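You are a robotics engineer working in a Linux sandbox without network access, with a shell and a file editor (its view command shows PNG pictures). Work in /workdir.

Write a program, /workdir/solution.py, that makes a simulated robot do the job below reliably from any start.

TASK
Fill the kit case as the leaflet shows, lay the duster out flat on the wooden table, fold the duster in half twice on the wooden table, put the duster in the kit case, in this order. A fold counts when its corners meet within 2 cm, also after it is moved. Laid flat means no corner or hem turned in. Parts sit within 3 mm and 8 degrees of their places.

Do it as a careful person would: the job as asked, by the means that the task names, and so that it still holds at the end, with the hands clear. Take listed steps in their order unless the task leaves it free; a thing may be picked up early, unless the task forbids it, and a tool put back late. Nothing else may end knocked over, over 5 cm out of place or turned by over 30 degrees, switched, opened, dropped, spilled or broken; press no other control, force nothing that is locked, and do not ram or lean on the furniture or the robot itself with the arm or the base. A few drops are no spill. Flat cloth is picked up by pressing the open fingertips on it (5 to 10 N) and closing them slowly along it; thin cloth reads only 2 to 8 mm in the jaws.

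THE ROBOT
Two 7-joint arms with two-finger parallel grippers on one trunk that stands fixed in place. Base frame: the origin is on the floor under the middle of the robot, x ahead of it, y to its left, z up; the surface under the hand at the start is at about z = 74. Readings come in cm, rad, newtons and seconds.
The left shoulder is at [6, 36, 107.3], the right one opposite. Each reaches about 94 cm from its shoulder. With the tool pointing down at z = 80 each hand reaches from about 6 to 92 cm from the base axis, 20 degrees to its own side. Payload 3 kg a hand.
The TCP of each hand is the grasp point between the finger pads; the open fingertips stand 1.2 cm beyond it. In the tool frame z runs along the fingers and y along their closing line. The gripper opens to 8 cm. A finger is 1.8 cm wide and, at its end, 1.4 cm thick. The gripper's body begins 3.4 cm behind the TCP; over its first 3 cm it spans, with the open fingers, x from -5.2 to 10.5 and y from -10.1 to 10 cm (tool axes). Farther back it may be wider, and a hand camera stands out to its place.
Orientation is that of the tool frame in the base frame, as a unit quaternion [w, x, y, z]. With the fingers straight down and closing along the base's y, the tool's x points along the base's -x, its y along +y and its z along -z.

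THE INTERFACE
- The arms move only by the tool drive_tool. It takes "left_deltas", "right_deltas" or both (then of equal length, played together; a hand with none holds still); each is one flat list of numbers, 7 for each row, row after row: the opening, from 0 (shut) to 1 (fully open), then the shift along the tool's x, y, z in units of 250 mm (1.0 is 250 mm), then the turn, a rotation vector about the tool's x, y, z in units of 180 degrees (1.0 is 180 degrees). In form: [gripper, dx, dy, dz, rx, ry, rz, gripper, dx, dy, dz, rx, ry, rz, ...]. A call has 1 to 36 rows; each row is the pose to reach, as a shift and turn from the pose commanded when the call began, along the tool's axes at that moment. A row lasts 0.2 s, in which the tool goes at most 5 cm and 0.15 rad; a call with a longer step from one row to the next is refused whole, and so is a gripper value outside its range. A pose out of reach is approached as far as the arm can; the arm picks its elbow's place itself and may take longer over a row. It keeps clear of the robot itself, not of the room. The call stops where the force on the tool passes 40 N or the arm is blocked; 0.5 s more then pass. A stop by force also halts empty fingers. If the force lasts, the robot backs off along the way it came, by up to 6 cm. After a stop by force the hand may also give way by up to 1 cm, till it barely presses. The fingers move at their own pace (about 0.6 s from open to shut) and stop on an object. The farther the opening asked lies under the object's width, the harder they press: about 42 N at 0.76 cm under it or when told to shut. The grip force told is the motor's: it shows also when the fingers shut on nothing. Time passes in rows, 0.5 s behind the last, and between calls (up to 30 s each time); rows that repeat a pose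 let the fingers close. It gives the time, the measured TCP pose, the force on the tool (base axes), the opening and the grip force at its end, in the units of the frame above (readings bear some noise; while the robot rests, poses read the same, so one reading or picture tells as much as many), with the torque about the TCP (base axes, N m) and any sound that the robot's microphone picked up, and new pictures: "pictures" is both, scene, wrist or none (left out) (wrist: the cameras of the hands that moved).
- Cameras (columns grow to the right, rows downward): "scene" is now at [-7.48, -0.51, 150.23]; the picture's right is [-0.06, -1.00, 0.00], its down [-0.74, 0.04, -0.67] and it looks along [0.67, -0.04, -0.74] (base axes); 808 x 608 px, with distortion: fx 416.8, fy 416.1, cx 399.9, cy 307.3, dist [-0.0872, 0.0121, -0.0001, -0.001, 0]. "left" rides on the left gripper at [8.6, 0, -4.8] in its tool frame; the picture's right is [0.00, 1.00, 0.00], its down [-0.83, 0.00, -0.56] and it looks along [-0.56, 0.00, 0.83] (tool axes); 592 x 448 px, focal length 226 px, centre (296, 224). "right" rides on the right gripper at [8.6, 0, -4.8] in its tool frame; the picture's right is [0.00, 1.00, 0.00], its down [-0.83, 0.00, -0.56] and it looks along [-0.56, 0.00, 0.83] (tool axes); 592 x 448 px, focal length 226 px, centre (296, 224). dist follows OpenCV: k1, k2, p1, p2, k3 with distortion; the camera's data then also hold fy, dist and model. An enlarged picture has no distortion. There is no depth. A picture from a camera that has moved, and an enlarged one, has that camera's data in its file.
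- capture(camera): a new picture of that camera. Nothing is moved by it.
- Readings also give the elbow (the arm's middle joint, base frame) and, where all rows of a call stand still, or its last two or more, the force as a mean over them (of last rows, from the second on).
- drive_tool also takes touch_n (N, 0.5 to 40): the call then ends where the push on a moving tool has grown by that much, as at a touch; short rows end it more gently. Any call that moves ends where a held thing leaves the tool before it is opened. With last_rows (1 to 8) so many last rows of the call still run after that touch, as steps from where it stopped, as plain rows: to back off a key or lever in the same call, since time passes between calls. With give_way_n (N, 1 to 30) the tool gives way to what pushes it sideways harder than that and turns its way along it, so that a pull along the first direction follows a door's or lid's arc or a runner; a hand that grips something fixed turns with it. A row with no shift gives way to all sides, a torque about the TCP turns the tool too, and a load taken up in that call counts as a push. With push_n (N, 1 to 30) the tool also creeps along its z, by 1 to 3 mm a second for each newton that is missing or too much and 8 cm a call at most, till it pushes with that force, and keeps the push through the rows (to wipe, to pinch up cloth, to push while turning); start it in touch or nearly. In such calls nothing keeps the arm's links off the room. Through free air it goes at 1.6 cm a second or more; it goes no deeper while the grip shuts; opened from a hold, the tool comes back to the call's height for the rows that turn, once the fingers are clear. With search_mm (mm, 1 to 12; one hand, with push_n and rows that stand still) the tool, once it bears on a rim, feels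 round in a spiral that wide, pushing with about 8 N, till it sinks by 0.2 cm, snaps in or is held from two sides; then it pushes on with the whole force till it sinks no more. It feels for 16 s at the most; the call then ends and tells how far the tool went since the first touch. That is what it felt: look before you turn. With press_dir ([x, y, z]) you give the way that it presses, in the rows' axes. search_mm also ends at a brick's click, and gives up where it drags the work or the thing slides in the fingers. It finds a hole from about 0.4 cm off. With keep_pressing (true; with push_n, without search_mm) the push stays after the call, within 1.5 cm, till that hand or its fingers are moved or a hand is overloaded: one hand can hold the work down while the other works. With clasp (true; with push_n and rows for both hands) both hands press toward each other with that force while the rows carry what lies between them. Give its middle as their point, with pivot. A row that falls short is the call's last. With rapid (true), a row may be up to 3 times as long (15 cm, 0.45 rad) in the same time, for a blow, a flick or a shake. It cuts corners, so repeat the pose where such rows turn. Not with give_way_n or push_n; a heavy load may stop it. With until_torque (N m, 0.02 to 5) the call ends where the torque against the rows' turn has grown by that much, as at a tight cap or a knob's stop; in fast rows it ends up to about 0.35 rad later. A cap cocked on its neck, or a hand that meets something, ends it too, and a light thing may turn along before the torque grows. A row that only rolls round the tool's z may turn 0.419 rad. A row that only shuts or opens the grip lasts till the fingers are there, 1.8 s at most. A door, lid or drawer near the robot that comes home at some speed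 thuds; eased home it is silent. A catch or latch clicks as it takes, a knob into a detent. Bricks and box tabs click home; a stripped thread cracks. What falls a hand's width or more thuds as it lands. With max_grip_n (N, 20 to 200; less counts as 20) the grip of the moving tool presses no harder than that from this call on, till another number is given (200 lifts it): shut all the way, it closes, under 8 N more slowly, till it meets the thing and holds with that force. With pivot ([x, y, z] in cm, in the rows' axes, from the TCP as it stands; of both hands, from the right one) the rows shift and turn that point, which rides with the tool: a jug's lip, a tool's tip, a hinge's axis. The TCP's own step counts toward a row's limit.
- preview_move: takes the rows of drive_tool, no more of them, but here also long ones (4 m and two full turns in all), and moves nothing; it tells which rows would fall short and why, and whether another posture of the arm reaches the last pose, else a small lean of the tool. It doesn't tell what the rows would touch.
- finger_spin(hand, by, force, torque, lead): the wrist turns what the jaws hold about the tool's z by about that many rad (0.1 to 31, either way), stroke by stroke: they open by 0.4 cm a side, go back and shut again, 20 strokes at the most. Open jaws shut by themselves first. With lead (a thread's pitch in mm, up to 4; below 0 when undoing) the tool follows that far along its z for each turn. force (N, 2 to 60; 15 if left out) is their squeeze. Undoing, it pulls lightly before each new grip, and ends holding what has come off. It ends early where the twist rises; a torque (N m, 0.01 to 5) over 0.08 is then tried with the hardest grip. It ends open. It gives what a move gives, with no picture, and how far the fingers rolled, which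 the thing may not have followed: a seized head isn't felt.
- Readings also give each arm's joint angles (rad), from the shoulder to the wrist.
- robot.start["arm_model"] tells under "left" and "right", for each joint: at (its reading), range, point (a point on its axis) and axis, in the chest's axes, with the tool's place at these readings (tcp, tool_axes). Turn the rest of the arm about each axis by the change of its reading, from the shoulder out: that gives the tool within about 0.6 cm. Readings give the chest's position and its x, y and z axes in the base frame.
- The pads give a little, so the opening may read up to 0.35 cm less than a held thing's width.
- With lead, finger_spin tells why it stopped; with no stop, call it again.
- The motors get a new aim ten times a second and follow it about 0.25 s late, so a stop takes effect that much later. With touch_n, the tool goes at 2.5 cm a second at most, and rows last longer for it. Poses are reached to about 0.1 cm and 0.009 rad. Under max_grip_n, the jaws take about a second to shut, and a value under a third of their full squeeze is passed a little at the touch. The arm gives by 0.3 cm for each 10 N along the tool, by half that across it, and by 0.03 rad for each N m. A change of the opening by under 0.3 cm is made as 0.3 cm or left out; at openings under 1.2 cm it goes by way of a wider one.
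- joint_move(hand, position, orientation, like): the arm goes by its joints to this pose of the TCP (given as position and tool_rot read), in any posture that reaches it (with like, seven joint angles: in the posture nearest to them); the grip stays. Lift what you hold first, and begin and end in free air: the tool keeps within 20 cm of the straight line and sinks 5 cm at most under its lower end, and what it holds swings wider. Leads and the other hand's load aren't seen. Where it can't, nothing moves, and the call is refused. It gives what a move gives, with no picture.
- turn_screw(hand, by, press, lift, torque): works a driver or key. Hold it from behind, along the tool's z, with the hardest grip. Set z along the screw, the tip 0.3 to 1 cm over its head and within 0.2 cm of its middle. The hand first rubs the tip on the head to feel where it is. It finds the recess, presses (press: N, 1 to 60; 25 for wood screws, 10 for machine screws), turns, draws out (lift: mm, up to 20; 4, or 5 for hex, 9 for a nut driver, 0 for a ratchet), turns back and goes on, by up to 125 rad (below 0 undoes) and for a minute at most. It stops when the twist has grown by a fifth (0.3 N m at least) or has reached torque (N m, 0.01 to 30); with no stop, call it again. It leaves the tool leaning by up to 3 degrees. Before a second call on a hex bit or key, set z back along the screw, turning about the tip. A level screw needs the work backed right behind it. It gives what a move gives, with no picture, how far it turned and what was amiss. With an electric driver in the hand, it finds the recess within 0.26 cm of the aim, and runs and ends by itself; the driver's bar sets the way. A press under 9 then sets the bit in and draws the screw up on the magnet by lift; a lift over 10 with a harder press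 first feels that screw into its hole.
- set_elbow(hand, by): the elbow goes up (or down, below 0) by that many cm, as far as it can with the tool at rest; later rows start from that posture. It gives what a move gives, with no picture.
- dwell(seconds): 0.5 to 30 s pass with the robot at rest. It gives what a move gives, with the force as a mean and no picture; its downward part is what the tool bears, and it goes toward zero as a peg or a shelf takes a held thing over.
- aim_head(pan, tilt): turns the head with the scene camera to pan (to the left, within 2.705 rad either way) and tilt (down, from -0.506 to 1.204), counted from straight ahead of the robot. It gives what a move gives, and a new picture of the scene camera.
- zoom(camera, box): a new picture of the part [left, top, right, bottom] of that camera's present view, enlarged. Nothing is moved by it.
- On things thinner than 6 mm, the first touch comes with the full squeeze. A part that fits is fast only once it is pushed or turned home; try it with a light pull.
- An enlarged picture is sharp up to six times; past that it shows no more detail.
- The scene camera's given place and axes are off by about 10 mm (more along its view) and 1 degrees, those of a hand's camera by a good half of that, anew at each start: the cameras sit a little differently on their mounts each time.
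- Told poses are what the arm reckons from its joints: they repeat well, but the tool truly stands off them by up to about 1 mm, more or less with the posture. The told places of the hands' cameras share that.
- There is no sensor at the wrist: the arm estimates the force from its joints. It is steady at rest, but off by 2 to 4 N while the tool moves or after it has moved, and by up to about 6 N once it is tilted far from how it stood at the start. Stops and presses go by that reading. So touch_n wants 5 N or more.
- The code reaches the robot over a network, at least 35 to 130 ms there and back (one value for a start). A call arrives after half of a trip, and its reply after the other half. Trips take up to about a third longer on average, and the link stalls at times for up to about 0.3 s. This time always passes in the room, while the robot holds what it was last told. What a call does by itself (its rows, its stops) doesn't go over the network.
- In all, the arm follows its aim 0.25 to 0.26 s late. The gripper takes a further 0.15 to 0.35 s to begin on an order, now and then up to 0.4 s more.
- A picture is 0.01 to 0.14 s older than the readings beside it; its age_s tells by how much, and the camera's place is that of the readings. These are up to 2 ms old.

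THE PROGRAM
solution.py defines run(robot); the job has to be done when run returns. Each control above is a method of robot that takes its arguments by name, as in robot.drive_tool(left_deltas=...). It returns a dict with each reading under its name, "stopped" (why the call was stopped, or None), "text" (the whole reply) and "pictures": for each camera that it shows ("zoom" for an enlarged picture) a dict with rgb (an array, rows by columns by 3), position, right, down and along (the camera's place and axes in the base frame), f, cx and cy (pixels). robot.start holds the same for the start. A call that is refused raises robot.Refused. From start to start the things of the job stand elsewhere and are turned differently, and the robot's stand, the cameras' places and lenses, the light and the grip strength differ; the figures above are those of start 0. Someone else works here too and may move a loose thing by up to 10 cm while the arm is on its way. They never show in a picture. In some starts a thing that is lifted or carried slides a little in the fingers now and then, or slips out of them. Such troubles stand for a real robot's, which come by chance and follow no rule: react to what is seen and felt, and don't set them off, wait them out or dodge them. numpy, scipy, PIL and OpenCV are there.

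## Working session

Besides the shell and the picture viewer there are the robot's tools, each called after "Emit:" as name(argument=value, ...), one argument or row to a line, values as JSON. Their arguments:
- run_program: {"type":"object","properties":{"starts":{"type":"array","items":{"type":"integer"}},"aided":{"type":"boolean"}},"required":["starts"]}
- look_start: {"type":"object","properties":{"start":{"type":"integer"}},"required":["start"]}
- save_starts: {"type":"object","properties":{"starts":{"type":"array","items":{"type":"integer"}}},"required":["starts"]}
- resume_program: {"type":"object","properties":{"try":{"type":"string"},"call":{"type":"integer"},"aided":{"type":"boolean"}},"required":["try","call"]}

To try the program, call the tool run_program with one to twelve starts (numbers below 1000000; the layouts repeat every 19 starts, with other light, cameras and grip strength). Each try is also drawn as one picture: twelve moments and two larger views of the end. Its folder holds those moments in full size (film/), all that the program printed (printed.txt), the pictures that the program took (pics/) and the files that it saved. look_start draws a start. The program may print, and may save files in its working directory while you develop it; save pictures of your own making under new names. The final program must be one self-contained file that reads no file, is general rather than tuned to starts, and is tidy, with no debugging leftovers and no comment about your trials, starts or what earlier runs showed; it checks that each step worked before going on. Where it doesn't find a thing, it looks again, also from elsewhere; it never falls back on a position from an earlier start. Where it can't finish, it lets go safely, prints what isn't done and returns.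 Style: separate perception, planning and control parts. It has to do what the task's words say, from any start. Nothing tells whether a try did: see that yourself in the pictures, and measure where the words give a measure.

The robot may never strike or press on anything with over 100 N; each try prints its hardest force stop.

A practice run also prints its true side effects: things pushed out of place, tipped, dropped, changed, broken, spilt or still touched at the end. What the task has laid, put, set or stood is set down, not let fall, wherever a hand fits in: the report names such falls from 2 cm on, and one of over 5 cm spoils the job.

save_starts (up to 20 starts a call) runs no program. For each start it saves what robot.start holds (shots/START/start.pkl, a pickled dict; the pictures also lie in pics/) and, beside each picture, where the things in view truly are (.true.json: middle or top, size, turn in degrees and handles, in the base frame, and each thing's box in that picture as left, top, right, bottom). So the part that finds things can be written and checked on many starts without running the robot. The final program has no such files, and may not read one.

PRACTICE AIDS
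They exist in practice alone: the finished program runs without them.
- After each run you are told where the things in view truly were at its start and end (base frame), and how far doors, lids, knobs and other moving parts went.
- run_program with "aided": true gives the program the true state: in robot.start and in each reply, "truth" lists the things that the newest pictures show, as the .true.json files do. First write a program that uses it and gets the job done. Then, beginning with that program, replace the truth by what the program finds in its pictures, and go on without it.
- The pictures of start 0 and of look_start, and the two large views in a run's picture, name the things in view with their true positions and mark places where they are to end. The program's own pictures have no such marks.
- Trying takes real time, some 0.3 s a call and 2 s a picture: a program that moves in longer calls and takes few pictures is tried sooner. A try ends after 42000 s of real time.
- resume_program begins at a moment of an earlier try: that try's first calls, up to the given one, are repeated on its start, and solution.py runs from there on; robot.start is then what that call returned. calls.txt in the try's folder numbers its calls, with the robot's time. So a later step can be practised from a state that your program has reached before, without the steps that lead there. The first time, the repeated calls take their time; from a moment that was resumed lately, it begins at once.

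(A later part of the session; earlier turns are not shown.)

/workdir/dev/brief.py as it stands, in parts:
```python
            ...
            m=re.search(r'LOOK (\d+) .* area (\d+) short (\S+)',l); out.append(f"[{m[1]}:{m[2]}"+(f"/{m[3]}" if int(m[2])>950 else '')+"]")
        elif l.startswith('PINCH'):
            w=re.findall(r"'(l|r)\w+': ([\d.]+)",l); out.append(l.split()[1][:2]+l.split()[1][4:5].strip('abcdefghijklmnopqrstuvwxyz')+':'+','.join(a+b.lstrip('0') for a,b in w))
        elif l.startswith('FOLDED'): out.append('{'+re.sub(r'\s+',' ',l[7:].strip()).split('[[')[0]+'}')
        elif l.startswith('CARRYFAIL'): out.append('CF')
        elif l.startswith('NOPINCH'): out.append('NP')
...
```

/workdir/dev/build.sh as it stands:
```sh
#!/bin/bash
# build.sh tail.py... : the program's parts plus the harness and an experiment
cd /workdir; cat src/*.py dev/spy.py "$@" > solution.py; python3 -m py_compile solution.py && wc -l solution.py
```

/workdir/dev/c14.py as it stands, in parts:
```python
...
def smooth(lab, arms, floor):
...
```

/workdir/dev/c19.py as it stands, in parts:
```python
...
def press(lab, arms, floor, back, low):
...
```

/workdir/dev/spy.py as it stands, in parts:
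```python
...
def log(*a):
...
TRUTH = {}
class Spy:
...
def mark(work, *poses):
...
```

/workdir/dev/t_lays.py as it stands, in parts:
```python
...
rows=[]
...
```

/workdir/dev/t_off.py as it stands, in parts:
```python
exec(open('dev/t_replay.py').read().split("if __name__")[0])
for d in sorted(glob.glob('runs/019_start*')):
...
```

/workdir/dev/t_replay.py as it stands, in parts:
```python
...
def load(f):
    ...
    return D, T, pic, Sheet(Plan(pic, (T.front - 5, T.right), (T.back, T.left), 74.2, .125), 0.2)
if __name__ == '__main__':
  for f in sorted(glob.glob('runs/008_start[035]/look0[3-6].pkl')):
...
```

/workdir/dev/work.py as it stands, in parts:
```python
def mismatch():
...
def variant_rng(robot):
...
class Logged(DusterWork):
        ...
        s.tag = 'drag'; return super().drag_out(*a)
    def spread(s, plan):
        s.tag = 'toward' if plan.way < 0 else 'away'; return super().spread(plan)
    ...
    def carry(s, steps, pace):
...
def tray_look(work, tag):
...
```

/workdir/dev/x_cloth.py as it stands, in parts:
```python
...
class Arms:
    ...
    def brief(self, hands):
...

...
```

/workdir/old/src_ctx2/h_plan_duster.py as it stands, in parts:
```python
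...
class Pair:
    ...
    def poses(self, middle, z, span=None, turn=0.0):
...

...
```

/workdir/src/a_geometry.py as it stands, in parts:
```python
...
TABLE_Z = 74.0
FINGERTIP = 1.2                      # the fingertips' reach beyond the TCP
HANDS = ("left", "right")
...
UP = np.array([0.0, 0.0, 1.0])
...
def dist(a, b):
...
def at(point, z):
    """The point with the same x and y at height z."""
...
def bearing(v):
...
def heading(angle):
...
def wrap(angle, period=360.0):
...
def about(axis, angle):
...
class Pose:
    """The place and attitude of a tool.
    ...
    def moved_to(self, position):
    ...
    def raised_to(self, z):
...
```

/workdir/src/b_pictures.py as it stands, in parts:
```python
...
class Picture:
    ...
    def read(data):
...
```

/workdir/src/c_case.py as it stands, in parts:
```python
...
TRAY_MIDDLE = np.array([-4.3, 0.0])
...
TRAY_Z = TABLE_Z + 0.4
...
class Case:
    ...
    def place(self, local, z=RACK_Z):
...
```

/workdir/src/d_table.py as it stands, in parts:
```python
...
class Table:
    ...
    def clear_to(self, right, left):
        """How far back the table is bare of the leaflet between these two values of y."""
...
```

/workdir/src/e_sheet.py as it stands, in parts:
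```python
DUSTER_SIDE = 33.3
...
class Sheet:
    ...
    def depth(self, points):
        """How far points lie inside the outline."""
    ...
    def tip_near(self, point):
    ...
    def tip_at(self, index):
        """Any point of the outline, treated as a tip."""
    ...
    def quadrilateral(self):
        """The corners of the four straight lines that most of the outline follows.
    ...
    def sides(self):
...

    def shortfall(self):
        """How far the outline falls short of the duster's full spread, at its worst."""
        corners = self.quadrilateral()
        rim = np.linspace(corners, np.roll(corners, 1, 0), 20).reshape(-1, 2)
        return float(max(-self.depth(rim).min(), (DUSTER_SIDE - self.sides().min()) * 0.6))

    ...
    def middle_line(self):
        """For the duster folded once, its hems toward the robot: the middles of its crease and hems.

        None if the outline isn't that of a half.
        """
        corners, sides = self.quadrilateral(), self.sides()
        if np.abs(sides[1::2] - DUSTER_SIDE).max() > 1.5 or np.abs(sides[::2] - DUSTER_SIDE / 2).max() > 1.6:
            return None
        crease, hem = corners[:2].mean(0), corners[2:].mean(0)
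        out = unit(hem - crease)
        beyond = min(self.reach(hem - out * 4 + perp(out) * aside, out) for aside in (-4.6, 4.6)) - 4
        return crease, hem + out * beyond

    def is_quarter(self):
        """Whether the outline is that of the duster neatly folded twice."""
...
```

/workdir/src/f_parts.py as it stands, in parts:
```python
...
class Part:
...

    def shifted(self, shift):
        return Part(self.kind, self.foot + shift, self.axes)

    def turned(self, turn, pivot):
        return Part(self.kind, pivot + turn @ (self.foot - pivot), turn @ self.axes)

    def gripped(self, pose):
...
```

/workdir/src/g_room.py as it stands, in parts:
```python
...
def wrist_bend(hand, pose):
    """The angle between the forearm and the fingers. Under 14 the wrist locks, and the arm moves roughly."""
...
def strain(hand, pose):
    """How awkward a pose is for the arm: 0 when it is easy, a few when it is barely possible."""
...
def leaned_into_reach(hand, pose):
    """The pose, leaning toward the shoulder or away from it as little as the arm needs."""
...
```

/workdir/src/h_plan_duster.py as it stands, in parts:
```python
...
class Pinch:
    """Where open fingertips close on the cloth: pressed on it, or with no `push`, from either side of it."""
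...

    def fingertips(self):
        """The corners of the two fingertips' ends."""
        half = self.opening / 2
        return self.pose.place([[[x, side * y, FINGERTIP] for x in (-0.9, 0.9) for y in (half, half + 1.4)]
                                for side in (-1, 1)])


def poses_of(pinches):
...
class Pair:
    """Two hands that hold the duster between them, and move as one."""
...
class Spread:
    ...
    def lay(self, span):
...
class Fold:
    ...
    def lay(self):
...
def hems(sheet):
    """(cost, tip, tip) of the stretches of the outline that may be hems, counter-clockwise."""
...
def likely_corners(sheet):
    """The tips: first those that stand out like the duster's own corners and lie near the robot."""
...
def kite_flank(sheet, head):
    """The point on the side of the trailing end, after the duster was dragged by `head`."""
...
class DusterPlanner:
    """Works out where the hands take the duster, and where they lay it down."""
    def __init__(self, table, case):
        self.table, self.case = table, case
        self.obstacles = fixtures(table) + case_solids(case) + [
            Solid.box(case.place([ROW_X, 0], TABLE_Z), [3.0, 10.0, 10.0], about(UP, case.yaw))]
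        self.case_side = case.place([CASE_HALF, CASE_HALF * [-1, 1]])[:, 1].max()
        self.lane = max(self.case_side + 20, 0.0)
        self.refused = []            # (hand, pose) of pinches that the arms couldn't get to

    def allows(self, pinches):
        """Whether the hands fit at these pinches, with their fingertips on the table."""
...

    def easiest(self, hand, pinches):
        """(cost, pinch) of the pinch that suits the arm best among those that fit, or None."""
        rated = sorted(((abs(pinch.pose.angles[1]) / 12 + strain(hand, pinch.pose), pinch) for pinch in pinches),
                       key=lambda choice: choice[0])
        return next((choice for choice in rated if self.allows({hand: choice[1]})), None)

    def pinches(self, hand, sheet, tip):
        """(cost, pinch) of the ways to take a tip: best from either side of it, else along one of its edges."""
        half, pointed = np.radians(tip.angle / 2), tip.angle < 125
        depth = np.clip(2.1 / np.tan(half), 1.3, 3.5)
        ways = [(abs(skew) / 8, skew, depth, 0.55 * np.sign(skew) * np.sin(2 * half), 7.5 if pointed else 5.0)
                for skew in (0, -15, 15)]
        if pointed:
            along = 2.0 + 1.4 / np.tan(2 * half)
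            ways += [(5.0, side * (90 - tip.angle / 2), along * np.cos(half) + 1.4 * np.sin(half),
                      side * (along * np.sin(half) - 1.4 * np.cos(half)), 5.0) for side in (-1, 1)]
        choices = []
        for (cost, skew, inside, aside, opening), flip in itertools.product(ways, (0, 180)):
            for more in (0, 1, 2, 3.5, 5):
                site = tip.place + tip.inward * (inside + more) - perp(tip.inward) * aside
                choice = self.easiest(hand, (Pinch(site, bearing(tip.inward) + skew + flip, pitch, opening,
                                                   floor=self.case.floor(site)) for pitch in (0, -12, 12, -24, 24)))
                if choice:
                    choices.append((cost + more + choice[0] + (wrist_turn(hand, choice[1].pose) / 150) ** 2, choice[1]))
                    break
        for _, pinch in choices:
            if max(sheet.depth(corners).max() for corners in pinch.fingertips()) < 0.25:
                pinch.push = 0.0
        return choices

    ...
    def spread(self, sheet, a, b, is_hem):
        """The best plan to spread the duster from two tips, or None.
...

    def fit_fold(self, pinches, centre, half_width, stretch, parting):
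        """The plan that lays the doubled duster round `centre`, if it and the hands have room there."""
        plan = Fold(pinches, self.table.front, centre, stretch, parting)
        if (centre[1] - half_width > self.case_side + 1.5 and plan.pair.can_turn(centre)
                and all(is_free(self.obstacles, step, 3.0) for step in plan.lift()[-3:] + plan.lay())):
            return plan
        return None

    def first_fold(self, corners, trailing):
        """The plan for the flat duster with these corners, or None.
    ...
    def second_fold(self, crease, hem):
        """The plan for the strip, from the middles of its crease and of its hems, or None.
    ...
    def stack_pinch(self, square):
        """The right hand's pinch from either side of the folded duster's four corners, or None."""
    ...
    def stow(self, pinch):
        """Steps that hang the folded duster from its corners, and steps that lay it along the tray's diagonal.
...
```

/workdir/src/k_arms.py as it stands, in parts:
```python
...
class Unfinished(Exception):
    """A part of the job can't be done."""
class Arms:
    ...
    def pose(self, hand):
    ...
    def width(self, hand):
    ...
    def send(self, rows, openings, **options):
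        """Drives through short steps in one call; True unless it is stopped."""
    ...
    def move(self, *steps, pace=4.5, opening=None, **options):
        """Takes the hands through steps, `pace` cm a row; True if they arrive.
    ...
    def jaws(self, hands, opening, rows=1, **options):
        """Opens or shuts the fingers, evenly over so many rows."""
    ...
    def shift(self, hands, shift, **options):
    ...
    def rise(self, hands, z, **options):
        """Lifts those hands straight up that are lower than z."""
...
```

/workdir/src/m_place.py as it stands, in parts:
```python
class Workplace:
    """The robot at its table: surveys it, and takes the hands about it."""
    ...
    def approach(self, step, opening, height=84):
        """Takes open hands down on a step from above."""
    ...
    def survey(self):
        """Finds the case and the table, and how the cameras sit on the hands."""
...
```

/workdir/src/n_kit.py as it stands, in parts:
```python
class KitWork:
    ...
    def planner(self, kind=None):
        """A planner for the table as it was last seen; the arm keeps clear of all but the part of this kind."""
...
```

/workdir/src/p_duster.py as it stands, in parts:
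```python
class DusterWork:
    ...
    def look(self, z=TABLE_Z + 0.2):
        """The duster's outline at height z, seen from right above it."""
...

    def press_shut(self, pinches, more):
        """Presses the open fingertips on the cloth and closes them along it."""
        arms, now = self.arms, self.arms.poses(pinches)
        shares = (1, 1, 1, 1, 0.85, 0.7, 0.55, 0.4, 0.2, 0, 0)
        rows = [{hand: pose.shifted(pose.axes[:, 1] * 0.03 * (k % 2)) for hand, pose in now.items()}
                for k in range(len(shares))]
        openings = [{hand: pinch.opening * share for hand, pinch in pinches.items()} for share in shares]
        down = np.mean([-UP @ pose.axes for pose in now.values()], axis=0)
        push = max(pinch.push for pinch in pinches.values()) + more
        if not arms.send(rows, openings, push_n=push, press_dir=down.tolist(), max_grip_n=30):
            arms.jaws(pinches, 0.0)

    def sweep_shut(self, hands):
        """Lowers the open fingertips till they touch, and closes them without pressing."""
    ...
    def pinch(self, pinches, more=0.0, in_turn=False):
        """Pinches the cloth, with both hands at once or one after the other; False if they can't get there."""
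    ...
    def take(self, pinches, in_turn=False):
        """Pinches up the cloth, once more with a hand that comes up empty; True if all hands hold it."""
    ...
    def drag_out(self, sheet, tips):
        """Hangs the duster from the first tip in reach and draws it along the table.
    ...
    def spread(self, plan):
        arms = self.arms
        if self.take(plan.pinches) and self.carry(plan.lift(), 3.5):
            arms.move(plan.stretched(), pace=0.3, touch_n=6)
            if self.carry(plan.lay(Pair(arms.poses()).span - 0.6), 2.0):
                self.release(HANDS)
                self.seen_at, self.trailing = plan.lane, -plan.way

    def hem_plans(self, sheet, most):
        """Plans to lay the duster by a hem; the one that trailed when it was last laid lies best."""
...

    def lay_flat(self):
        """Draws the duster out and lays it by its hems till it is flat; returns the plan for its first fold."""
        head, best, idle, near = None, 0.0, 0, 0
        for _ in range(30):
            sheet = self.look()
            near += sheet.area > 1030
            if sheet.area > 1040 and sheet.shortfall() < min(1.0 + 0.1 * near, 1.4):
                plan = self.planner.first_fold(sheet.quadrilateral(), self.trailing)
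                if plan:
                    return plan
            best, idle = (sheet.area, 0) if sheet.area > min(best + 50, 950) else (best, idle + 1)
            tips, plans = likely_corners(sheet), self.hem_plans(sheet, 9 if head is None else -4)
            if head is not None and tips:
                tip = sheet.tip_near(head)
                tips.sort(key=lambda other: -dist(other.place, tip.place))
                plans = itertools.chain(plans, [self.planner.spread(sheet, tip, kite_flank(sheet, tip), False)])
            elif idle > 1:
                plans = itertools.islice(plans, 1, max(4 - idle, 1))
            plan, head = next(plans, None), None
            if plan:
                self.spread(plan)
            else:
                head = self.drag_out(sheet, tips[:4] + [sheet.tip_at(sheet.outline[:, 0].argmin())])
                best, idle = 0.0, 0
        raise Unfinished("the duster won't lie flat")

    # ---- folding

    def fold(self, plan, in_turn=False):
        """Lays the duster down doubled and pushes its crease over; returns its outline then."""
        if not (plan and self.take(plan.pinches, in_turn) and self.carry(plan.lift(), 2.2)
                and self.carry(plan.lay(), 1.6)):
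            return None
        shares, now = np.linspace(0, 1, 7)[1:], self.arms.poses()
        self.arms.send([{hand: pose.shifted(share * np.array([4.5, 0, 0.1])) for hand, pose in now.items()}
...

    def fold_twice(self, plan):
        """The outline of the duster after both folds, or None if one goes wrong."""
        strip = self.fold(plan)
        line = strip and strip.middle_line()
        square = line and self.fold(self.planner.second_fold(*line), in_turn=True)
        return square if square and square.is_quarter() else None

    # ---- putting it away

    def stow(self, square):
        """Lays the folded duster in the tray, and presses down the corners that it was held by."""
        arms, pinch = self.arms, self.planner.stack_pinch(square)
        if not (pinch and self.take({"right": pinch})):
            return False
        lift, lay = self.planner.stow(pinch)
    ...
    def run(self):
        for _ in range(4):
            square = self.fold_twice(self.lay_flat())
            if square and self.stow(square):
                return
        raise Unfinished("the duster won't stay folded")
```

```bash
cd /workdir && python3 - <<'EOF'
p='src/h_plan_duster.py'; s=open(p).read()
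s=s.replace('''    def fit_fold(self, pinches,''','''    def stroke(self, hand, site, shift):
        """The press of shut fingertips on a site, from which they are free to slide by `shift`; or None."""
        presses = (Pinch(site, yaw, pitch, 0.0, 6.0) for yaw in (0, 180) for pitch in (0, 8, -8, 16, -16))
        choice = self.easiest(hand, (press for press in presses if self.allows({hand: press.shifted(shift)})))
        return choice and choice[1]

    def smoothing(self, sheet):
        """(presses, shifts) that draw the corners of a nearly flat duster out square, two at a time."""
        corners = sheet.quadrilateral()
        middle = corners.mean(0)
        turn = np.mean([wrap(bearing(corner - middle) - 45, 90) for corner in corners])
        spokes = heading(turn - 45 + 90 * np.arange(4)).T
        tips = np.array([max(corner, sheet.outline[(sheet.outline @ spoke).argmax()], key=spoke.dot)
                         for corner, spoke in zip(corners, spokes)])
        square = spokes * (DUSTER_SIDE + 0.4) / np.sqrt(2)
        back = self.table.clear_to(middle[1] - 19, middle[1] + 19)
        middle[0] = min(max(middle[0], self.table.front + 1 + square[:, 0].max()), back - 1.5 - square[:, 0].max())
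        shifts, strokes = middle + square - tips, []
        for way, ends in sorted(((1, [1, 0]), (-1, [2, 3])), key=lambda hem: hem[0] * shifts[hem[1], 0].sum()):
            pulls = {hand: np.array([way * max(way * shifts[k, 0], 0), shifts[k, 1], 0]) for hand, k in zip(HANDS, ends)}
            presses = {hand: self.stroke(hand, tips[k] - spokes[k] * 2.7, pulls[hand]) for hand, k in zip(HANDS, ends)}
            if all(presses.values()) and self.allows(presses):
                strokes.append((presses, pulls))
        return strokes

    def fit_fold(self, pinches,''',1)
s=s.replace('''    def fingertips(self):''','''    def shifted(self, shift):
        other = copy.copy(self)
        other.pose = self.pose.shifted(shift)
        return other

    def fingertips(self):''',1)
s=s.replace('''        choices = []
        for (cost, skew, inside, aside, opening), flip''','''        if self.peeling:
            ways = [(abs(skew) / 15, skew, 4.0, 0.0, 4.5) for skew in (0, -20, 20)]
        choices = []
        for (cost, skew, inside, aside, opening), flip''',1)
s=s.replace('''        self.refused = []            # (hand''','''        self.peeling = False         # whether only the top one of the duster's layers is to be taken
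        self.refused = []            # (hand''',1)
open(p,'w').write(s)

p='src/p_duster.py'; s=open(p).read()
s=s.replace('''    def press_shut(self, pinches, more):
        """Presses the open fingertips on the cloth and closes them along it."""
        arms, now = self.arms, self.arms.poses(pinches)
''','''    def press(self, rows, openings, push, **options):
        """Drives through short steps with the fingertips pressed down; True unless that is stopped."""
        down = np.mean([-UP @ pose.axes for pose in rows[0].values()], axis=0)
        return self.arms.send(rows, openings, push_n=push, press_dir=down.tolist(), **options)

    def press_shut(self, pinches, more):
        """Presses the open fingertips on the cloth and closes them along it."""
        now = self.arms.poses(pinches)
''',1)
s=s.replace('''        down = np.mean([-UP @ pose.axes for pose in now.values()], axis=0)
        push = max(pinch.push for pinch in pinches.values()) + more
        if not arms.send(rows, openings, push_n=push, press_dir=down.tolist(), max_grip_n=30):
            arms.jaws(pinches, 0.0)
''','''        if not self.press(rows, openings, max(pinch.push for pinch in pinches.values()) + more, max_grip_n=30):
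            self.arms.jaws(pinches, 0.0)
''',1)
old=s[s.index("    def lay_flat(self):"):s.index("    # ---- folding")]
new='''    def smooth(self, strokes):
        """Presses shut fingertips on two corners at a time, and slides them outward."""
        for presses, shifts in strokes:
            if self.place.approach({hand: pose.shifted(UP * 0.55) for hand, pose in poses_of(presses).items()}, 0.0, 80):
                now = self.arms.poses()
                shares = np.r_[np.zeros(4), np.linspace(0, 1, 3 + int(max(map(np.linalg.norm, shifts.values())) / 0.7)), 1]
                self.press([{hand: now[hand].shifted(shifts[hand] * share) for hand in HANDS} for share in shares],
                           [dict.fromkeys(HANDS, 0.0)] * len(shares), presses["left"].push)
                self.arms.rise(HANDS, 80, pace=2.0)
        self.trailing = 0.0

    def unfold(self, sheet):
        """Takes the duster by the top layer of its near corners, to undo folds that went wrong."""
        self.planner.peeling, self.trailing = True, -1.0
        plan = next(self.hem_plans(sheet, 3), None) if sheet.area > 450 else None
        head = self.spread(plan) if plan else self.drag_out(sheet, [sheet.tip_near(sheet.quadrilateral()[2])])
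        self.planner.peeling = False
        return head

    def lay_flat(self, head=None):
        """Draws the duster out, lays it by its hems and smooths it; returns the plan for its first fold."""
        best, idle, near, smoothed = 0.0, 0, 0, 0
        for _ in range(30):
            sheet = self.look()
            near += sheet.area > 1030
            if sheet.area > 1060 and sheet.shortfall() < min(0.7 + 0.07 * near, 1.2):
                plan = self.planner.first_fold(sheet.quadrilateral(), self.trailing)
                if plan:
                    return plan
            if sheet.area > 870 and sheet.bluntness() < 2.2 and smoothed < 2:
                self.smooth(self.planner.smoothing(sheet))
                smoothed += 1
                continue
            best, idle = (sheet.area, 0) if sheet.area > min(best + 50, 950) else (best, idle + 1)
            tips, plans = likely_corners(sheet), self.hem_plans(sheet, 9 if head is None else -4)
            if head is not None and tips:
                tip = sheet.tip_near(head)
                tips.sort(key=lambda other: -dist(other.place, tip.place))
                plans = itertools.chain(plans, [self.planner.spread(sheet, tip, kite_flank(sheet, tip), False)])
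            elif idle > 1:
                plans = itertools.islice(plans, 1, max(4 - idle, 1))
            plan, head, smoothed = next(plans, None), None, 0
            if plan:
                self.spread(plan)
            else:
                head = self.drag_out(sheet, tips[:4] + [sheet.tip_at(sheet.outline[:, 0].argmin())])
                best, idle = 0.0, 0
        raise Unfinished("the duster won't lie flat")

'''
s=s.replace(old,new)
s=s.replace("plan.lay(Pair(arms.poses()).span - 0.6)","plan.lay(Pair(arms.poses()).span - 0.9)")
old=s[s.index("    def fold_twice(self, plan):"):s.index("    # ---- putting it away")]
new='''    def fold_twice(self):
        """Lays the duster flat and folds it, anew if a fold goes wrong; returns the outline of the square."""
        head = None
        for _ in range(5):
            sheet = self.fold(self.lay_flat(head))
            line = sheet and sheet.middle_line()
            if line:
                sheet = self.fold(self.planner.second_fold(*line), in_turn=True) or self.look()
                if sheet.is_quarter():
                    return sheet
            head = self.unfold(sheet) if sheet and sheet.area < 650 else None
        raise Unfinished("the duster won't stay folded")

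'''
s=s.replace(old,new)
s=s.replace('''            square = self.fold_twice(self.lay_flat())
            if square and self.stow(square):
''','''            if self.stow(self.fold_twice()):
''')
open(p,'w').write(s)

p='src/e_sheet.py'; s=open(p).read()
s=s.replace('''    def shortfall(self):''','''    def bluntness(self):
        """How far the outline keeps away from a corner of its four sides, at its worst."""
        return float(-self.depth(self.quadrilateral()).min())

    def shortfall(self):''',1)
s=s.replace("or np.abs(sides[::2] - DUSTER_SIDE / 2).max() > 1.6:","or np.abs(sides[::2] - 16).max() > 1.7:")
open(p,'w').write(s)
EOF
cat > dev/t_smooth.py <<'EOF'
exec(open('dev/t_replay.py').read().split("if __name__")[0])
for f in sorted(glob.glob(f'runs/{sys.argv[1]}_*/look*.pkl')):
    D,T,pic,s=load(f)
    if not s.found or s.area<850: continue
    P=DusterPlanner(T,Case(*D['case'])); t=time.time(); S=P.smoothing(s)
    print(f[9:-4].replace('start','').replace('look',''),round(s.area),'blunt %.1f'%s.bluntness(),'|'.join(' '.join(f"{p.pose.angles[:2].round().astype(int)}{sh[h][:2]}" for h,p in pr.items()) for pr,sh in S),'MISSING'*(len(S)<2))
EOF
python3 dev/t_smooth.py 053; cat dev/t_lays.py | head -30
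```

```text
0/05 980 blunt 2.4 [0 0][0.1 2.7] [0 0][ 1.5 -2.7]|[0 8][-0.2  0.2] [0 8][-1.4 -0.2] 
0/06 1041 blunt 0.6 [0 8][-1.9  1.1] [0 8][ 0.  -0.7]|[0 0][1.5 0.1] [0 0][ 0.4 -0.5] 
0/07 1054 blunt 1.6 [0 0][0.6 1. ] [0 0][ 0.8 -0.4]|[0 8][-0.4  0.1] [0 8][-1.1 -0.2] 
0/08 1052 blunt 0.3 [0 8][-1.   0.7] [0 8][-0.7 -1.1] MISSING
1/04 1062 blunt 0.4 [0 0][0.6 0.8] [0 0][ 0. -1.]|[0 8][-0.7  0.2] [0 8][-0.4 -0.2] 
1/05 1037 blunt 0.4 [0 0][0.  0.1] [0 0][ 0.1 -0.3]|[0 8][-1.8  1.4] [0 8][-2.2 -0.8] 
1/06 1060 blunt 2.0 [0 0][0.  0.7] [ 0 -8][ 0. -1.]|[0 8][-2.5  0.4] [0 8][-2.  -0.1] 
1/07 1034 blunt 0.6 [0 0][1.1 1. ] [0 0][ 1. -1.]|[0 8][-1.1  0.1] [0 8][-1.2 -0. ] 
1/08 1008 blunt 0.5 [0 0][1.2 0.3] [0 0][0.  0.1]|[0 8][-3.5  0.2] [0 8][-1.9 -1.2] 
1/09 1026 blunt 0.4 [0 0][0.  0.6] [0 0][ 0.  -1.1]|[0 8][-2.7  0.1] [0 8][-2.7 -0.2] 
1/10 970 blunt 0.5 [0 0][2.3 0.4] [0 0][ 0.3 -1.5]|[0 8][-2.3  0.4] [0 8][-1.7 -0.9] 
1/11 934 blunt 0.6 [0 0][2.2 2.2] [0 0][ 0.6 -2.3]|[0 8][-2.2  0. ] [0 8][-2.3  0. ] 
12/04 1067 blunt 0.2 [0 0][0.  0.7] [ 0 -8][ 0.  -1.1]|[ 0 16][-2.7  0.3] [0 8][-3.4 -0.4] 
15/06 903 blunt 2.1 [180 -16][-2.3  1.5] [ 0 16][-2.3 -1.3] MISSING
15/07 1027 blunt 1.3 [0 0][0.  1.9] [0 0][ 0.  -2.4]|[ 0 16][-2.1  0.5] [180 -16][-1.5  0. ] 
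15/08 1036 blunt 0.8 [0 0][0.  0.4] [0 0][ 0.  -0.6]|[ 0 16][-2.5  1.5] [180 -16][-2.2 -1.2] 
15/09 1047 blunt 0.8 [ 0 16][-0.7  0.3] [ 0 16][-2.9 -1. ] MISSING
15/10 930 blunt 1.5 [0 0][0.  4.1] [0 0][ 0.  -1.5]|[ 0 16][-5.7  1.5] [180  -8][-3.4 -1.6] 
17/04 1040 blunt 0.6 [ 0 16][-1.2  0.4] [ 0 16][-0.4 -0. ]|[0 0][1.3 0.8] [0 0][ 0.4 -1.4] 
17/05 954 blunt 1.1 [180 -16][-1.7  2.1] [ 0 16][-0.3 -0.9]|[0 0][0.2 1.6] [0 0][4.1 0.5] 
17/06 1053 blunt 0.3 [ 0 16][-0.8  0.2] [ 0 16][-0.6  0. ]|[0 0][0.7 1.1] [0 0][ 1.1 -0.6] 
18/04 1018 blunt 0.8 [0 0][0.9 1. ] [ 0 -8][ 0.1 -1.1]|[0 8][-1.8 -0. ] [0 0][-0.9 -0.2] 
18/05 1023 blunt 0.3 [0 8][-0.1  0.9] [0 8][-1.3 -0.9] MISSING
18/06 1053 blunt 0.5 [0 0][0.8 0.8] [0 0][ 0.2 -1.4]|[0 8][-0.9  0. ] [0 0][-1.1  0.1] 
2/04 1014 blunt 0.6 [0 0][0.  1.2] [ 0 -8][ 0.  -0.3] MISSING
2/05 994 blunt 0.2 [ 0 16][-0.7  0.7] [ 0 16][-0.8 -1. ]|[0 0][2.8 0.2] [0 0][1.8 0. ] 
2/06 958 blunt 0.4 [0 0][0.  0.7] [0 0][ 0.  -1.5]|[ 0 16][-4.   0.3] [ 0 16][-4.8  0. ] 
2/07 981 blunt 0.9 [ 0 16][-0.6  0.9] [ 0 16][-1.5 -0.9]|[0 0][2.8 0.3] [0 0][2.6 0.1] 
2/08 957 blunt 0.3 [0 0][0.  1.1] [0 0][ 0.  -0.5]|[ 0 16][-4.5  0.2] [ 0 16][-5.2 -0.1] 
2/09 980 blunt 0.4 [ 0 16][-0.9  1.2] [ 0 16][-1.4 -0.8]|[0 0][2.7 0.1] [0 0][ 2.5 -0.1] 
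2/10 890 blunt 0.4 [0 0][1.4 1.8] [0 0][ 0.  -0.7]|[0 8][-5.7 -0.4] [0 8][-4.8 -0.8] 
2/11 941 blunt 0.2 [ 0 16][-1.8  0.8] [ 0 16][-1.8 -1.4]|[0 0][2.5 0.1] [0 0][2.4 0. ] 
3/04 1048 blunt 3.9 [0 0][0.2 1.1] [ 0 -8][ 0.7 -0.7]|[0 8][-0.8  0.1] [0 0][-0.7 -0.2] 
3/05 1038 blunt 3.9 [0 8][-0.5  0.5] [0 0][-1.1 -0.2]|[0 0][0.2 0.7] [0 0][ 1.6 -0.8] 
3/06 883 blunt 1.1 [0 8][-2.3  1.8] [0 8][ 0.  -1.1] MISSING
3/07 1068 blunt 0.7 [0 0][0.5 1.3] [0 0][ 0.  -1.2]|[0 8][-0.3 -0.1] [0 0][-1.1 -0.3] 
5/07 1057 blunt 3.1 [ 0 16][0.  0.4] [ 0 16][-0.3 -0.7]|[0 0][1.5 0.5] [0 0][ 1.2 -0.2] 
5/08 1001 blunt 1.7 [ 0 16][-1.6  0.5] [0 8][-1.3  0.4]|[0 0][0.4 0.8] [0 0][ 2.5 -1.7] 
5/09 979 blunt 1.6 [ 0 16][-0.3  0.8] [ 0 16][-1.3 -1.5]|[0 0][2.9 0.5] [0 0][2.4 0.1] 
5/10 920 blunt 1.2 [180 -16][0. 3.] [ 0 16][-0.4 -1.6]|[0 0][ 4.2 -0.1] [0 0][ 5.3 -0. ] 
6/08 1045 blunt 0.9 [0 8][-0.4  0.9] [0 8][-1.  -0.1]|[0 0][0.9 0.2] [0 0][0.9 0.3] 
6/09 1092 blunt 0.5 [0 8][-0.4  0.2] [0 0][-0.5 -0.1]|[0 0][0.2 0.4] [ 0 -8][ 0.8 -0.1] 
7/05 967 blunt 1.1 [ 0 -8][0.  1.9] [  0 -16][ 0.9 -1. ]|[0 8][-1.4  0.2] [0 0][-2.1  0.3] 
7/06 969 blunt 0.1 [0 0][-1.5  0.3] [0 8][-1.4 -1. ] MISSING
7/07 876 blunt 0.8 [ 0 -8][0.9 0.1] [  0 -16][ 0.7 -2.6]|[0 0][-4.1  3. ] [0 0][ 0.  -2.4] 
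7/08 951 blunt 0.9 [0 0][-0.5  2.5] [0 0][-0.3 -2.4] MISSING
7/11 889 blunt 1.9  MISSING
9/10 1011 blunt 1.0 [0 0][1.  1.7] [0 0][ 1.1 -0.6]|[0 8][-0.6 -0.1] [0 8][-1.7 -0.7] 
9/11 1038 blunt 0.5 [0 8][-0.9  0.5] [0 8][-1.6 -0.8] MISSING
9/12 1006 blunt 0.4 [0 0][1.3 0.1] [0 0][ 1.5 -0.8]|[0 8][-1.2  0.1] [0 0][-1.9 -0.2] 
import sys,glob,re,numpy as np
run=sys.argv[1]
rx=re.compile(r'([lr]) \[([^\]]*)\] a=\[([^\]]*)\] F=\[([^\]]*)\] w=(\S+)')
def parse(l): return {m[0]:dict(p=np.array(m[1].split(),float),a=np.array(m[2].split(),int),F=np.array(m[3].split(),int),w=float(m[4])) for m in rx.findall(l)}
rows=[]
for d in sorted(glob.glob(f'runs/{run}_*'),key=lambda d:int(d.split('start')[1])):
    L=open(d+'/log.txt').read().split('\n'); idx=[i for i,l in enumerate(L) if l.startswith('LOOK')]
    for a,b in zip(idx,idx[1:]):
        ma,mb=(re.match(r'LOOK (\d+) (\w+) .* area (\d+) short (\S+)',L[i]) for i in (a,b))
        if int(ma[3])<int(sys.argv[2]) or mb[2] not in('away','toward'): continue
        seg=L[a:b]; t=[i for i,l in enumerate(seg) if "'touch_n': 6" in l]
        if not t: continue
        t=t[0]; pin=[parse(l) for l in seg if 'push_n' in l or "'touch_n': 5" in l]; P={}
        for p in pin: P.update(p)
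        S=parse(seg[t]); nxt=[parse(l) for l in seg[t+1:] if l.startswith('   #') and ' l [' in l and ' r [' in l]
        E=[n for n in nxt if n['l']['p'][2]<77 and n['l']['w']<2]
        if not E or len(P)<2: continue
        E=E[0]
        sp=lambda X:np.linalg.norm((X['l']['p']-X['r']['p'])[:2])
        rows.append((mb[2],float(mb[4]),f"{d.split('start')[1]}/{mb[1]} {ma[3]}->{mb[3]} {mb[4]} span pin {sp(P):.1f} str {sp(S):.1f} end {sp(E):.1f} Fy {S['l']['F'][1]},{S['r']['F'][1]} endF {E['l']['F']}{E['r']['F']} w {E['l']['w']},{E['r']['w']} yaw {P['l']['a'][:2]},{P['r']['a'][:2]} -> {E['l']['a']},{E['r']['a']} x {E['l']['p'][0]:.0f} z {E['l']['p'][2]:.1f} n{len(pin)}"))
for r in sorted(rows): print(r[0][:2],re.sub(r'\s+',' ',r[2]))
```

```bash
cd /workdir && sed -i 's/for yaw in (0, 180) for pitch in (0, 8, -8, 16, -16))/for yaw in range(0, 360, 30) for pitch in (0, 8, -8, 16, -16))/' src/h_plan_duster.py && python3 - <<'EOF'
p='src/h_plan_duster.py'; s=open(p).read()
old=s[s.index("    def easiest("):s.index("    def pinches(")]
new='''    def easiest(self, hand, pinches, shift=np.zeros(3)):
        """(cost, pinch) of the pinch that suits the arm best among those that fit, also when shifted; or None."""
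        rated = sorted(((abs(pinch.pose.angles[1]) / 12 + strain(hand, pinch.pose), pinch) for pinch in pinches),
                       key=lambda choice: choice[0])
        return next(((cost, pinch) for cost, pinch in rated if self.allows({hand: pinch})
                     and (not shift.any() or self.allows({hand: pinch.shifted(shift)}))), None)

'''
s=s.replace(old,new)
old=s[s.index("    def stroke("):s.index("    def smoothing(")]
new='''    def stroke(self, hand, site, shift):
        """The press of shut fingertips on a site, from which they are free to slide by `shift`; or None."""
        for yaws in ((0, 180), (30, -30, 60, -60, 90, -90)):
            choice = self.easiest(hand, (Pinch(site, yaw, pitch, 0.0, 6.0) for yaw in yaws
                                         for pitch in (0, 8, -8, 16, -16)), shift)
            if choice:
                return choice[1]
        return None

'''
s=s.replace(old,new); open(p,'w').write(s)
EOF
python3 dev/t_smooth.py 053 | grep -E "MISS|^(0/08|18/05|9/11|3/06|7/06|7/08)"
cat > dev/t_spread.py <<'EOF'
exec(open('dev/t_replay.py').read().split("if __name__")[0])
n=0
for f in sorted(glob.glob(f'runs/{sys.argv[1]}_*/look*.pkl')):
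    D,T,pic,s=load(f)
    if not s.found or s.area<450 or D['tag'].startswith('fold'): continue
    P=DusterPlanner(T,Case(*D['case'])); H=sorted(hems(s),key=lambda h:h[0])[:2]; out=[]
    for c,a,b in H:
        p=P.spread(s,a,b,True)
        if p:
            e=p.lay(31)[-1]; out.append(f"{'aw' if p.way>0 else 'to'} lane {p.lane-P.lane:.0f} "+' '.join(f"{e[h].angles.round().astype(int)}b{wrist_bend(h,e[h]):.0f}" for h in HANDS))
        else: out.append('NONE')
    print(f[9:-4].replace('start','').replace('look',''),round(s.area),' | '.join(out))
EOF
python3 dev/t_spread.py 053 | grep -E "^(2|12|15|3|7)/"
```

```text
0/08 1052 blunt 0.3 [0 0][1.1 0.3] [30  0][ 0.4 -0.1]|[0 8][-1.   0.7] [0 8][-0.7 -1.1] 
18/05 1023 blunt 0.3 [0 8][-0.1  0.9] [0 8][-1.3 -0.9]|[0 0][1.5 0.2] [30  0][ 1.2 -0.1] 
2/04 1014 blunt 0.6 [0 0][0.  1.2] [ 0 -8][ 0.  -0.3] MISSING
3/06 883 blunt 1.1 [0 8][-2.3  1.8] [0 8][ 0.  -1.1] MISSING
7/06 969 blunt 0.1 [0 0][-1.5  0.3] [0 8][-1.4 -1. ]|[0 0][ 2.4 -0.2] [-60   0][ 1.7 -0.3] 
7/08 951 blunt 0.9 [0 0][-0.5  2.5] [0 0][-0.3 -2.4]|[ 0 -8][0.6 1.8] [30  0][ 1.  -1.6] 
7/11 889 blunt 1.9 [ 0 -8][1.8 1.8] [-90   0][ 0.  -0.7] MISSING
9/11 1038 blunt 0.5 [0 8][-0.9  0.5] [0 8][-1.6 -0.8]|[0 0][1.2 0.2] [-60   0][1.3 0.1] 
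12/03 660 aw lane 0 [0 0 0]b31 [0 0 0]b31 | aw lane 0 [-31   0   0]b30 [-22   0   0]b30
12/04 1067 to lane 0 [-48  10  -2]b17 [44 10  2]b17 | to lane 0 [-6  9  5]b18 [58  9  4]b17
12/13 753 to lane 0 [-28  10   1]b17 [60  9  4]b17 | to lane 0 [-12   9   4]b19 [-34   4  -9]b19
15/03 645 to lane 0 [50  0 14]b20 [124   2  14]b20 | aw lane 4 [-30   0   0]b23 [-26   0   0]b26
15/04 480 aw lane 8 [-155    0    0]b22 [-22   0   0]b29 | to lane 0 [-55  14  -3]b19 [50 14  2]b19
15/05 800 to lane 0 [-50  12  -2]b16 [44 12  1]b16 | NONE
15/06 903 aw lane 4 [179   7  -5]b16 [-179   11    5]b17 | to lane 0 [-49  12  -2]b16 [47 12  1]b16
15/07 1027 aw lane 4 [-1 -7  5]b17 [-179   11    5]b17 | to lane 0 [-36  14   1]b19 [52 14  3]b19
15/08 1036 to lane 4 [-17  13   4]b17 [-157  -11    5]b19 | aw lane 8 [-150    0    0]b22 [-15   0   0]b29
15/09 1047 aw lane 8 [-155    0    0]b21 [-22   0   0]b28 | aw lane 4 [-1 -7  5]b17 [-179   11    5]b17
15/10 930 to lane 0 [157 -13  -4]b19 [138  -2  14]b20 | aw lane 4 [-6  0  0]b23 [-19   0   0]b26
2/03 649 aw lane 0 [22  0  0]b29 [32  0  0]b29 | aw lane 0 [-180    0    0]b29 [0 0 0]b29
2/04 1014 to lane 0 [-49  10  -2]b16 [43 10  1]b16 | aw lane 0 [-156    0    0]b27 [44  0  0]b27
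2/05 994 aw lane 0 [-180    0    0]b29 [0 0 0]b29 | to lane 0 [159 -10  -3]b17 [ 2  8 -6]b17
2/06 958 to lane 0 [-49  10  -2]b16 [45 10  1]b16 | aw lane 0 [-158    0    0]b29 [-20   0   0]b29
2/07 981 aw lane 0 [-180    0    0]b29 [0 0 0]b29 | to lane 0 [-51  10  -3]b17 [32 10  0]b17
2/08 957 to lane 0 [-49  10  -2]b16 [47 10  2]b16 | aw lane 0 [-180    0    0]b29 [0 0 0]b29
2/09 980 aw lane 0 [-180    0    0]b29 [0 0 0]b29 | to lane 0 [-57   9  -4]b18 [29 10 -1]b17
2/10 890 to lane 0 [-49  10  -2]b16 [46 10  2]b16 | NONE
2/11 941 aw lane 0 [-180    0    0]b29 [0 0 0]b29 | NONE
3/03 494 aw lane 8 [-152    0    0]b41 [-25   0   0]b51 | to lane 0 [-41   6  -2]b18 [108   1   4]b17
3/04 1048 aw lane 8 [  0 -14   1]b18 [180  22   0]b18 | aw lane 8 [19  0  0]b41 [-24   0   0]b50
3/05 1038 aw lane 8 [23  0  0]b40 [-22   0   0]b50 | aw lane 8 [  0 -14   1]b18 [180  22   0]b19
3/06 883 aw lane 8 [-156    0    0]b41 [-21   0   0]b51 | aw lane 8 [  0 -14   1]b18 [180  22   0]b19
3/07 1068 to lane 0 [54  1  6]b19 [135  -1   4]b17 | to lane 4 [-47   5  -3]b17 [46  2  0]b16
7/03 526 aw lane 4 [-134    0    0]b52 [-54  -2   6]b46 | to lane 0 [-41   2  -1]b18 [55  2  1]b18
7/04 618 aw lane 4 [-110    0    0]b52 [132   2  -5]b46 | aw lane 4 [-96   0   0]b53 [127   2  -6]b46
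7/05 967 to lane 0 [-51   2  -1]b18 [45  2  1]b18 | NONE
7/06 969 aw lane 4 [-140    0    0]b49 [130   1  -2]b50 | aw lane 4 [-132    0    0]b52 [-47  -3   5]b46
7/07 876 to lane 0 [-48   2  -1]b18 [ 6  2 -1]b18 | to lane 0 [-43   2  -1]b18 [51  2  1]b18
7/08 951 aw lane 4 [-128    0    0]b49 [146   1  -2]b50 | to lane 0 [-22   0   0]b16 [50  0  0]b16
7/09 805 aw lane 4 [-124    0    0]b49 [135   1  -2]b50 | aw lane 0 [-127    1    2]b51 [-64   0   2]b51
7/10 806 aw lane 4 [-125    0    0]b49 [134   1  -2]b50 | aw lane 0 [-128    1    2]b51 [-65   0   2]b51
7/11 889 aw lane 4 [-133    0    0]b49 [-35  -1   2]b50 | aw lane 4 [-135    0    0]b53 [51 -5 -3]b46
```

```bash
cd /workdir && python3 - <<'EOF'
p='dev/work.py'; s=open(p).read()
s=s.replace('''    def spread(s, plan):''','''    def smooth(s, strokes):
        s.tag = 'smooth'; log('SMOOTH', [{h: v[:2].round(1).tolist() for h, v in sh.items()} for _, sh in strokes])
        for pr, _ in strokes: mark(s, *[p.pose for p in pr.values()])
        return super().smooth(strokes)
    def spread(s, plan):''',1)
open(p,'w').write(s)
p='dev/brief.py'; s=open(p).read()
s=s.replace("        elif l.startswith('CARRYFAIL')","        elif l.startswith('SMOOTH'): out.append('sm')\n        elif l.startswith('CARRYFAIL')")
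s=s.replace("        elif l.startswith('PINCH'):","        elif l.startswith('STAGE'): break\n        elif l.startswith('PINCH'):")
open(p,'w').write(s)
EOF
cat > dev/d2.py <<'EOF'
class Trial(Logged):
    limit = 430
    def look(s, z=TABLE_Z + 0.2):
        if s.limit and s.arms.readings['time'] > s.limit and not s.tag.startswith('fold'): raise Unfinished('time')
        return super().look(z)
    def stage(s, name, origin, yaw):
        pic = s.arms.robot.zoom(camera='right', box=[186, 200, 406, 366])['pictures']['zoom']
        cv2.imwrite(f'st_{s.round}_{name}.jpg', cv2.resize(np.ascontiguousarray(pic['rgb'][..., ::-1]), (320, 240), interpolation=cv2.INTER_AREA))
        c = (np.array(TRUTH['duster']['own_corners']) - origin) @ about(UP, yaw)
        if name == 'before': s.order = np.argsort(c[:, 2]) if s.round == 0 else s.order
        log('STAGE', s.round, name, mismatch().max(), s.arms.width('right'), c[s.order].round(1).tolist())
    def carry_over(s, square, tray, bite, back, press):
        arms, pinch = s.arms, s.planner.stack_pinch(square)
        if not pinch: log('NO STACK PINCH'); return False
        s.tag = 'stow'; yaw = pinch.pose.yaw; inward = at(heading(yaw), 0); origin = at(pinch.pose.position, TABLE_Z)
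        s.stage('before', origin, yaw)
        if not s.take({'right': pinch}): return False
        if bite:
            s.stage('first', origin, yaw)
            arms.jaws(['right'], 8.0, 2); pinch = pinch.shifted(inward * bite); origin = origin + inward * bite
            arms.move({'right': pinch.pose.shifted(UP * 0.4)}, pace=0.7); s.sweep_shut(['right']); arms.shift(['right'], UP * 0.6)
        s.stage('shut', origin, yaw)
        start = pinch.pose
        lift = [Pose(start.position + inward * along + UP * up, start.yaw, pitch) for along, up, pitch in ((2, 6, 25), (7, 14, 45), (14, 25, 50))]
        middle, yaw = (s.place.case.place(TRAY_MIDDLE, TRAY_Z), s.place.case.yaw + 45) if tray else (at(s.home, TABLE_Z), -45)
        middle = middle + at(heading(yaw), 0) * bite
        lay = [Pose(middle - at(heading(yaw), 0) * along + UP * up, yaw, pitch) for along, up, pitch in (
            (-8.5, 26, 50), (-8.5, 21 - bite, 50), (-3, 16 - bite, 45), (3.3, 9.5 - bite, 30), (9.1, 3, 10), (9.1, 1.5, 3))]
        lift, lay = [[{"right": leaned_into_reach("right", pose)} for pose in poses] for poses in (lift + lay[:1], lay[1:])]
        if not (s.carry(lift, 2.5) and s.carry(lay, 1.2)): return False
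        origin = at(arms.pose('right').position, middle[2]); s.stage('laid', origin, yaw)
        arms.jaws(['right'], 4.5, 3)
        low = leaned_into_reach('right', Pose(origin + at(heading(yaw), 0) * back + UP * (FINGERTIP + press), yaw))
        arms.move({'right': low.moved_to(at(origin, origin[2] + 6.5))}, pace=2.0); s.stage('open', origin, yaw)
        arms.move({'right': low.raised_to(origin[2] + 6.5)}, opening=0.0); arms.jaws(['right'], 0.0)
        arms.move({'right': low}, pace=1.0); arms.move({'right': low.shifted(UP * 4.3)}, pace=1.5); s.stage('pressed', origin, yaw)
        return True
    def run(s):
        rng = variant_rng(s.arms.robot); square = s.fold_twice(); s.limit = 0; s.home = square.middle + [2, 0]
        for s.round in range(4):
            variant = [float(rng.choice(v)) for v in ((0, 1.4), (0, 2), (0.6, 1.0))]
            tray = s.round == 3 or s.arms.readings['time'] > 470
            log('VARIANT', s.round, tray, variant)
            if not s.carry_over(square, tray, *variant): return
            if tray: return tray_look(s, 'tray')
            square = s.look()
            if mismatch().max() > 3: return
def run(robot):
    robot = Spy(robot)
    try:
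        place = Workplace(robot); place.survey(); log('SURVEY', robot.time); Trial(place).run(); print('done')
    except Unfinished as e: print('unfinished', e)
    except Exception: log(traceback.format_exc()); print('crashed')
EOF
dev/build.sh dev/work.py dev/d2.py
```

```text
2440 solution.py
```

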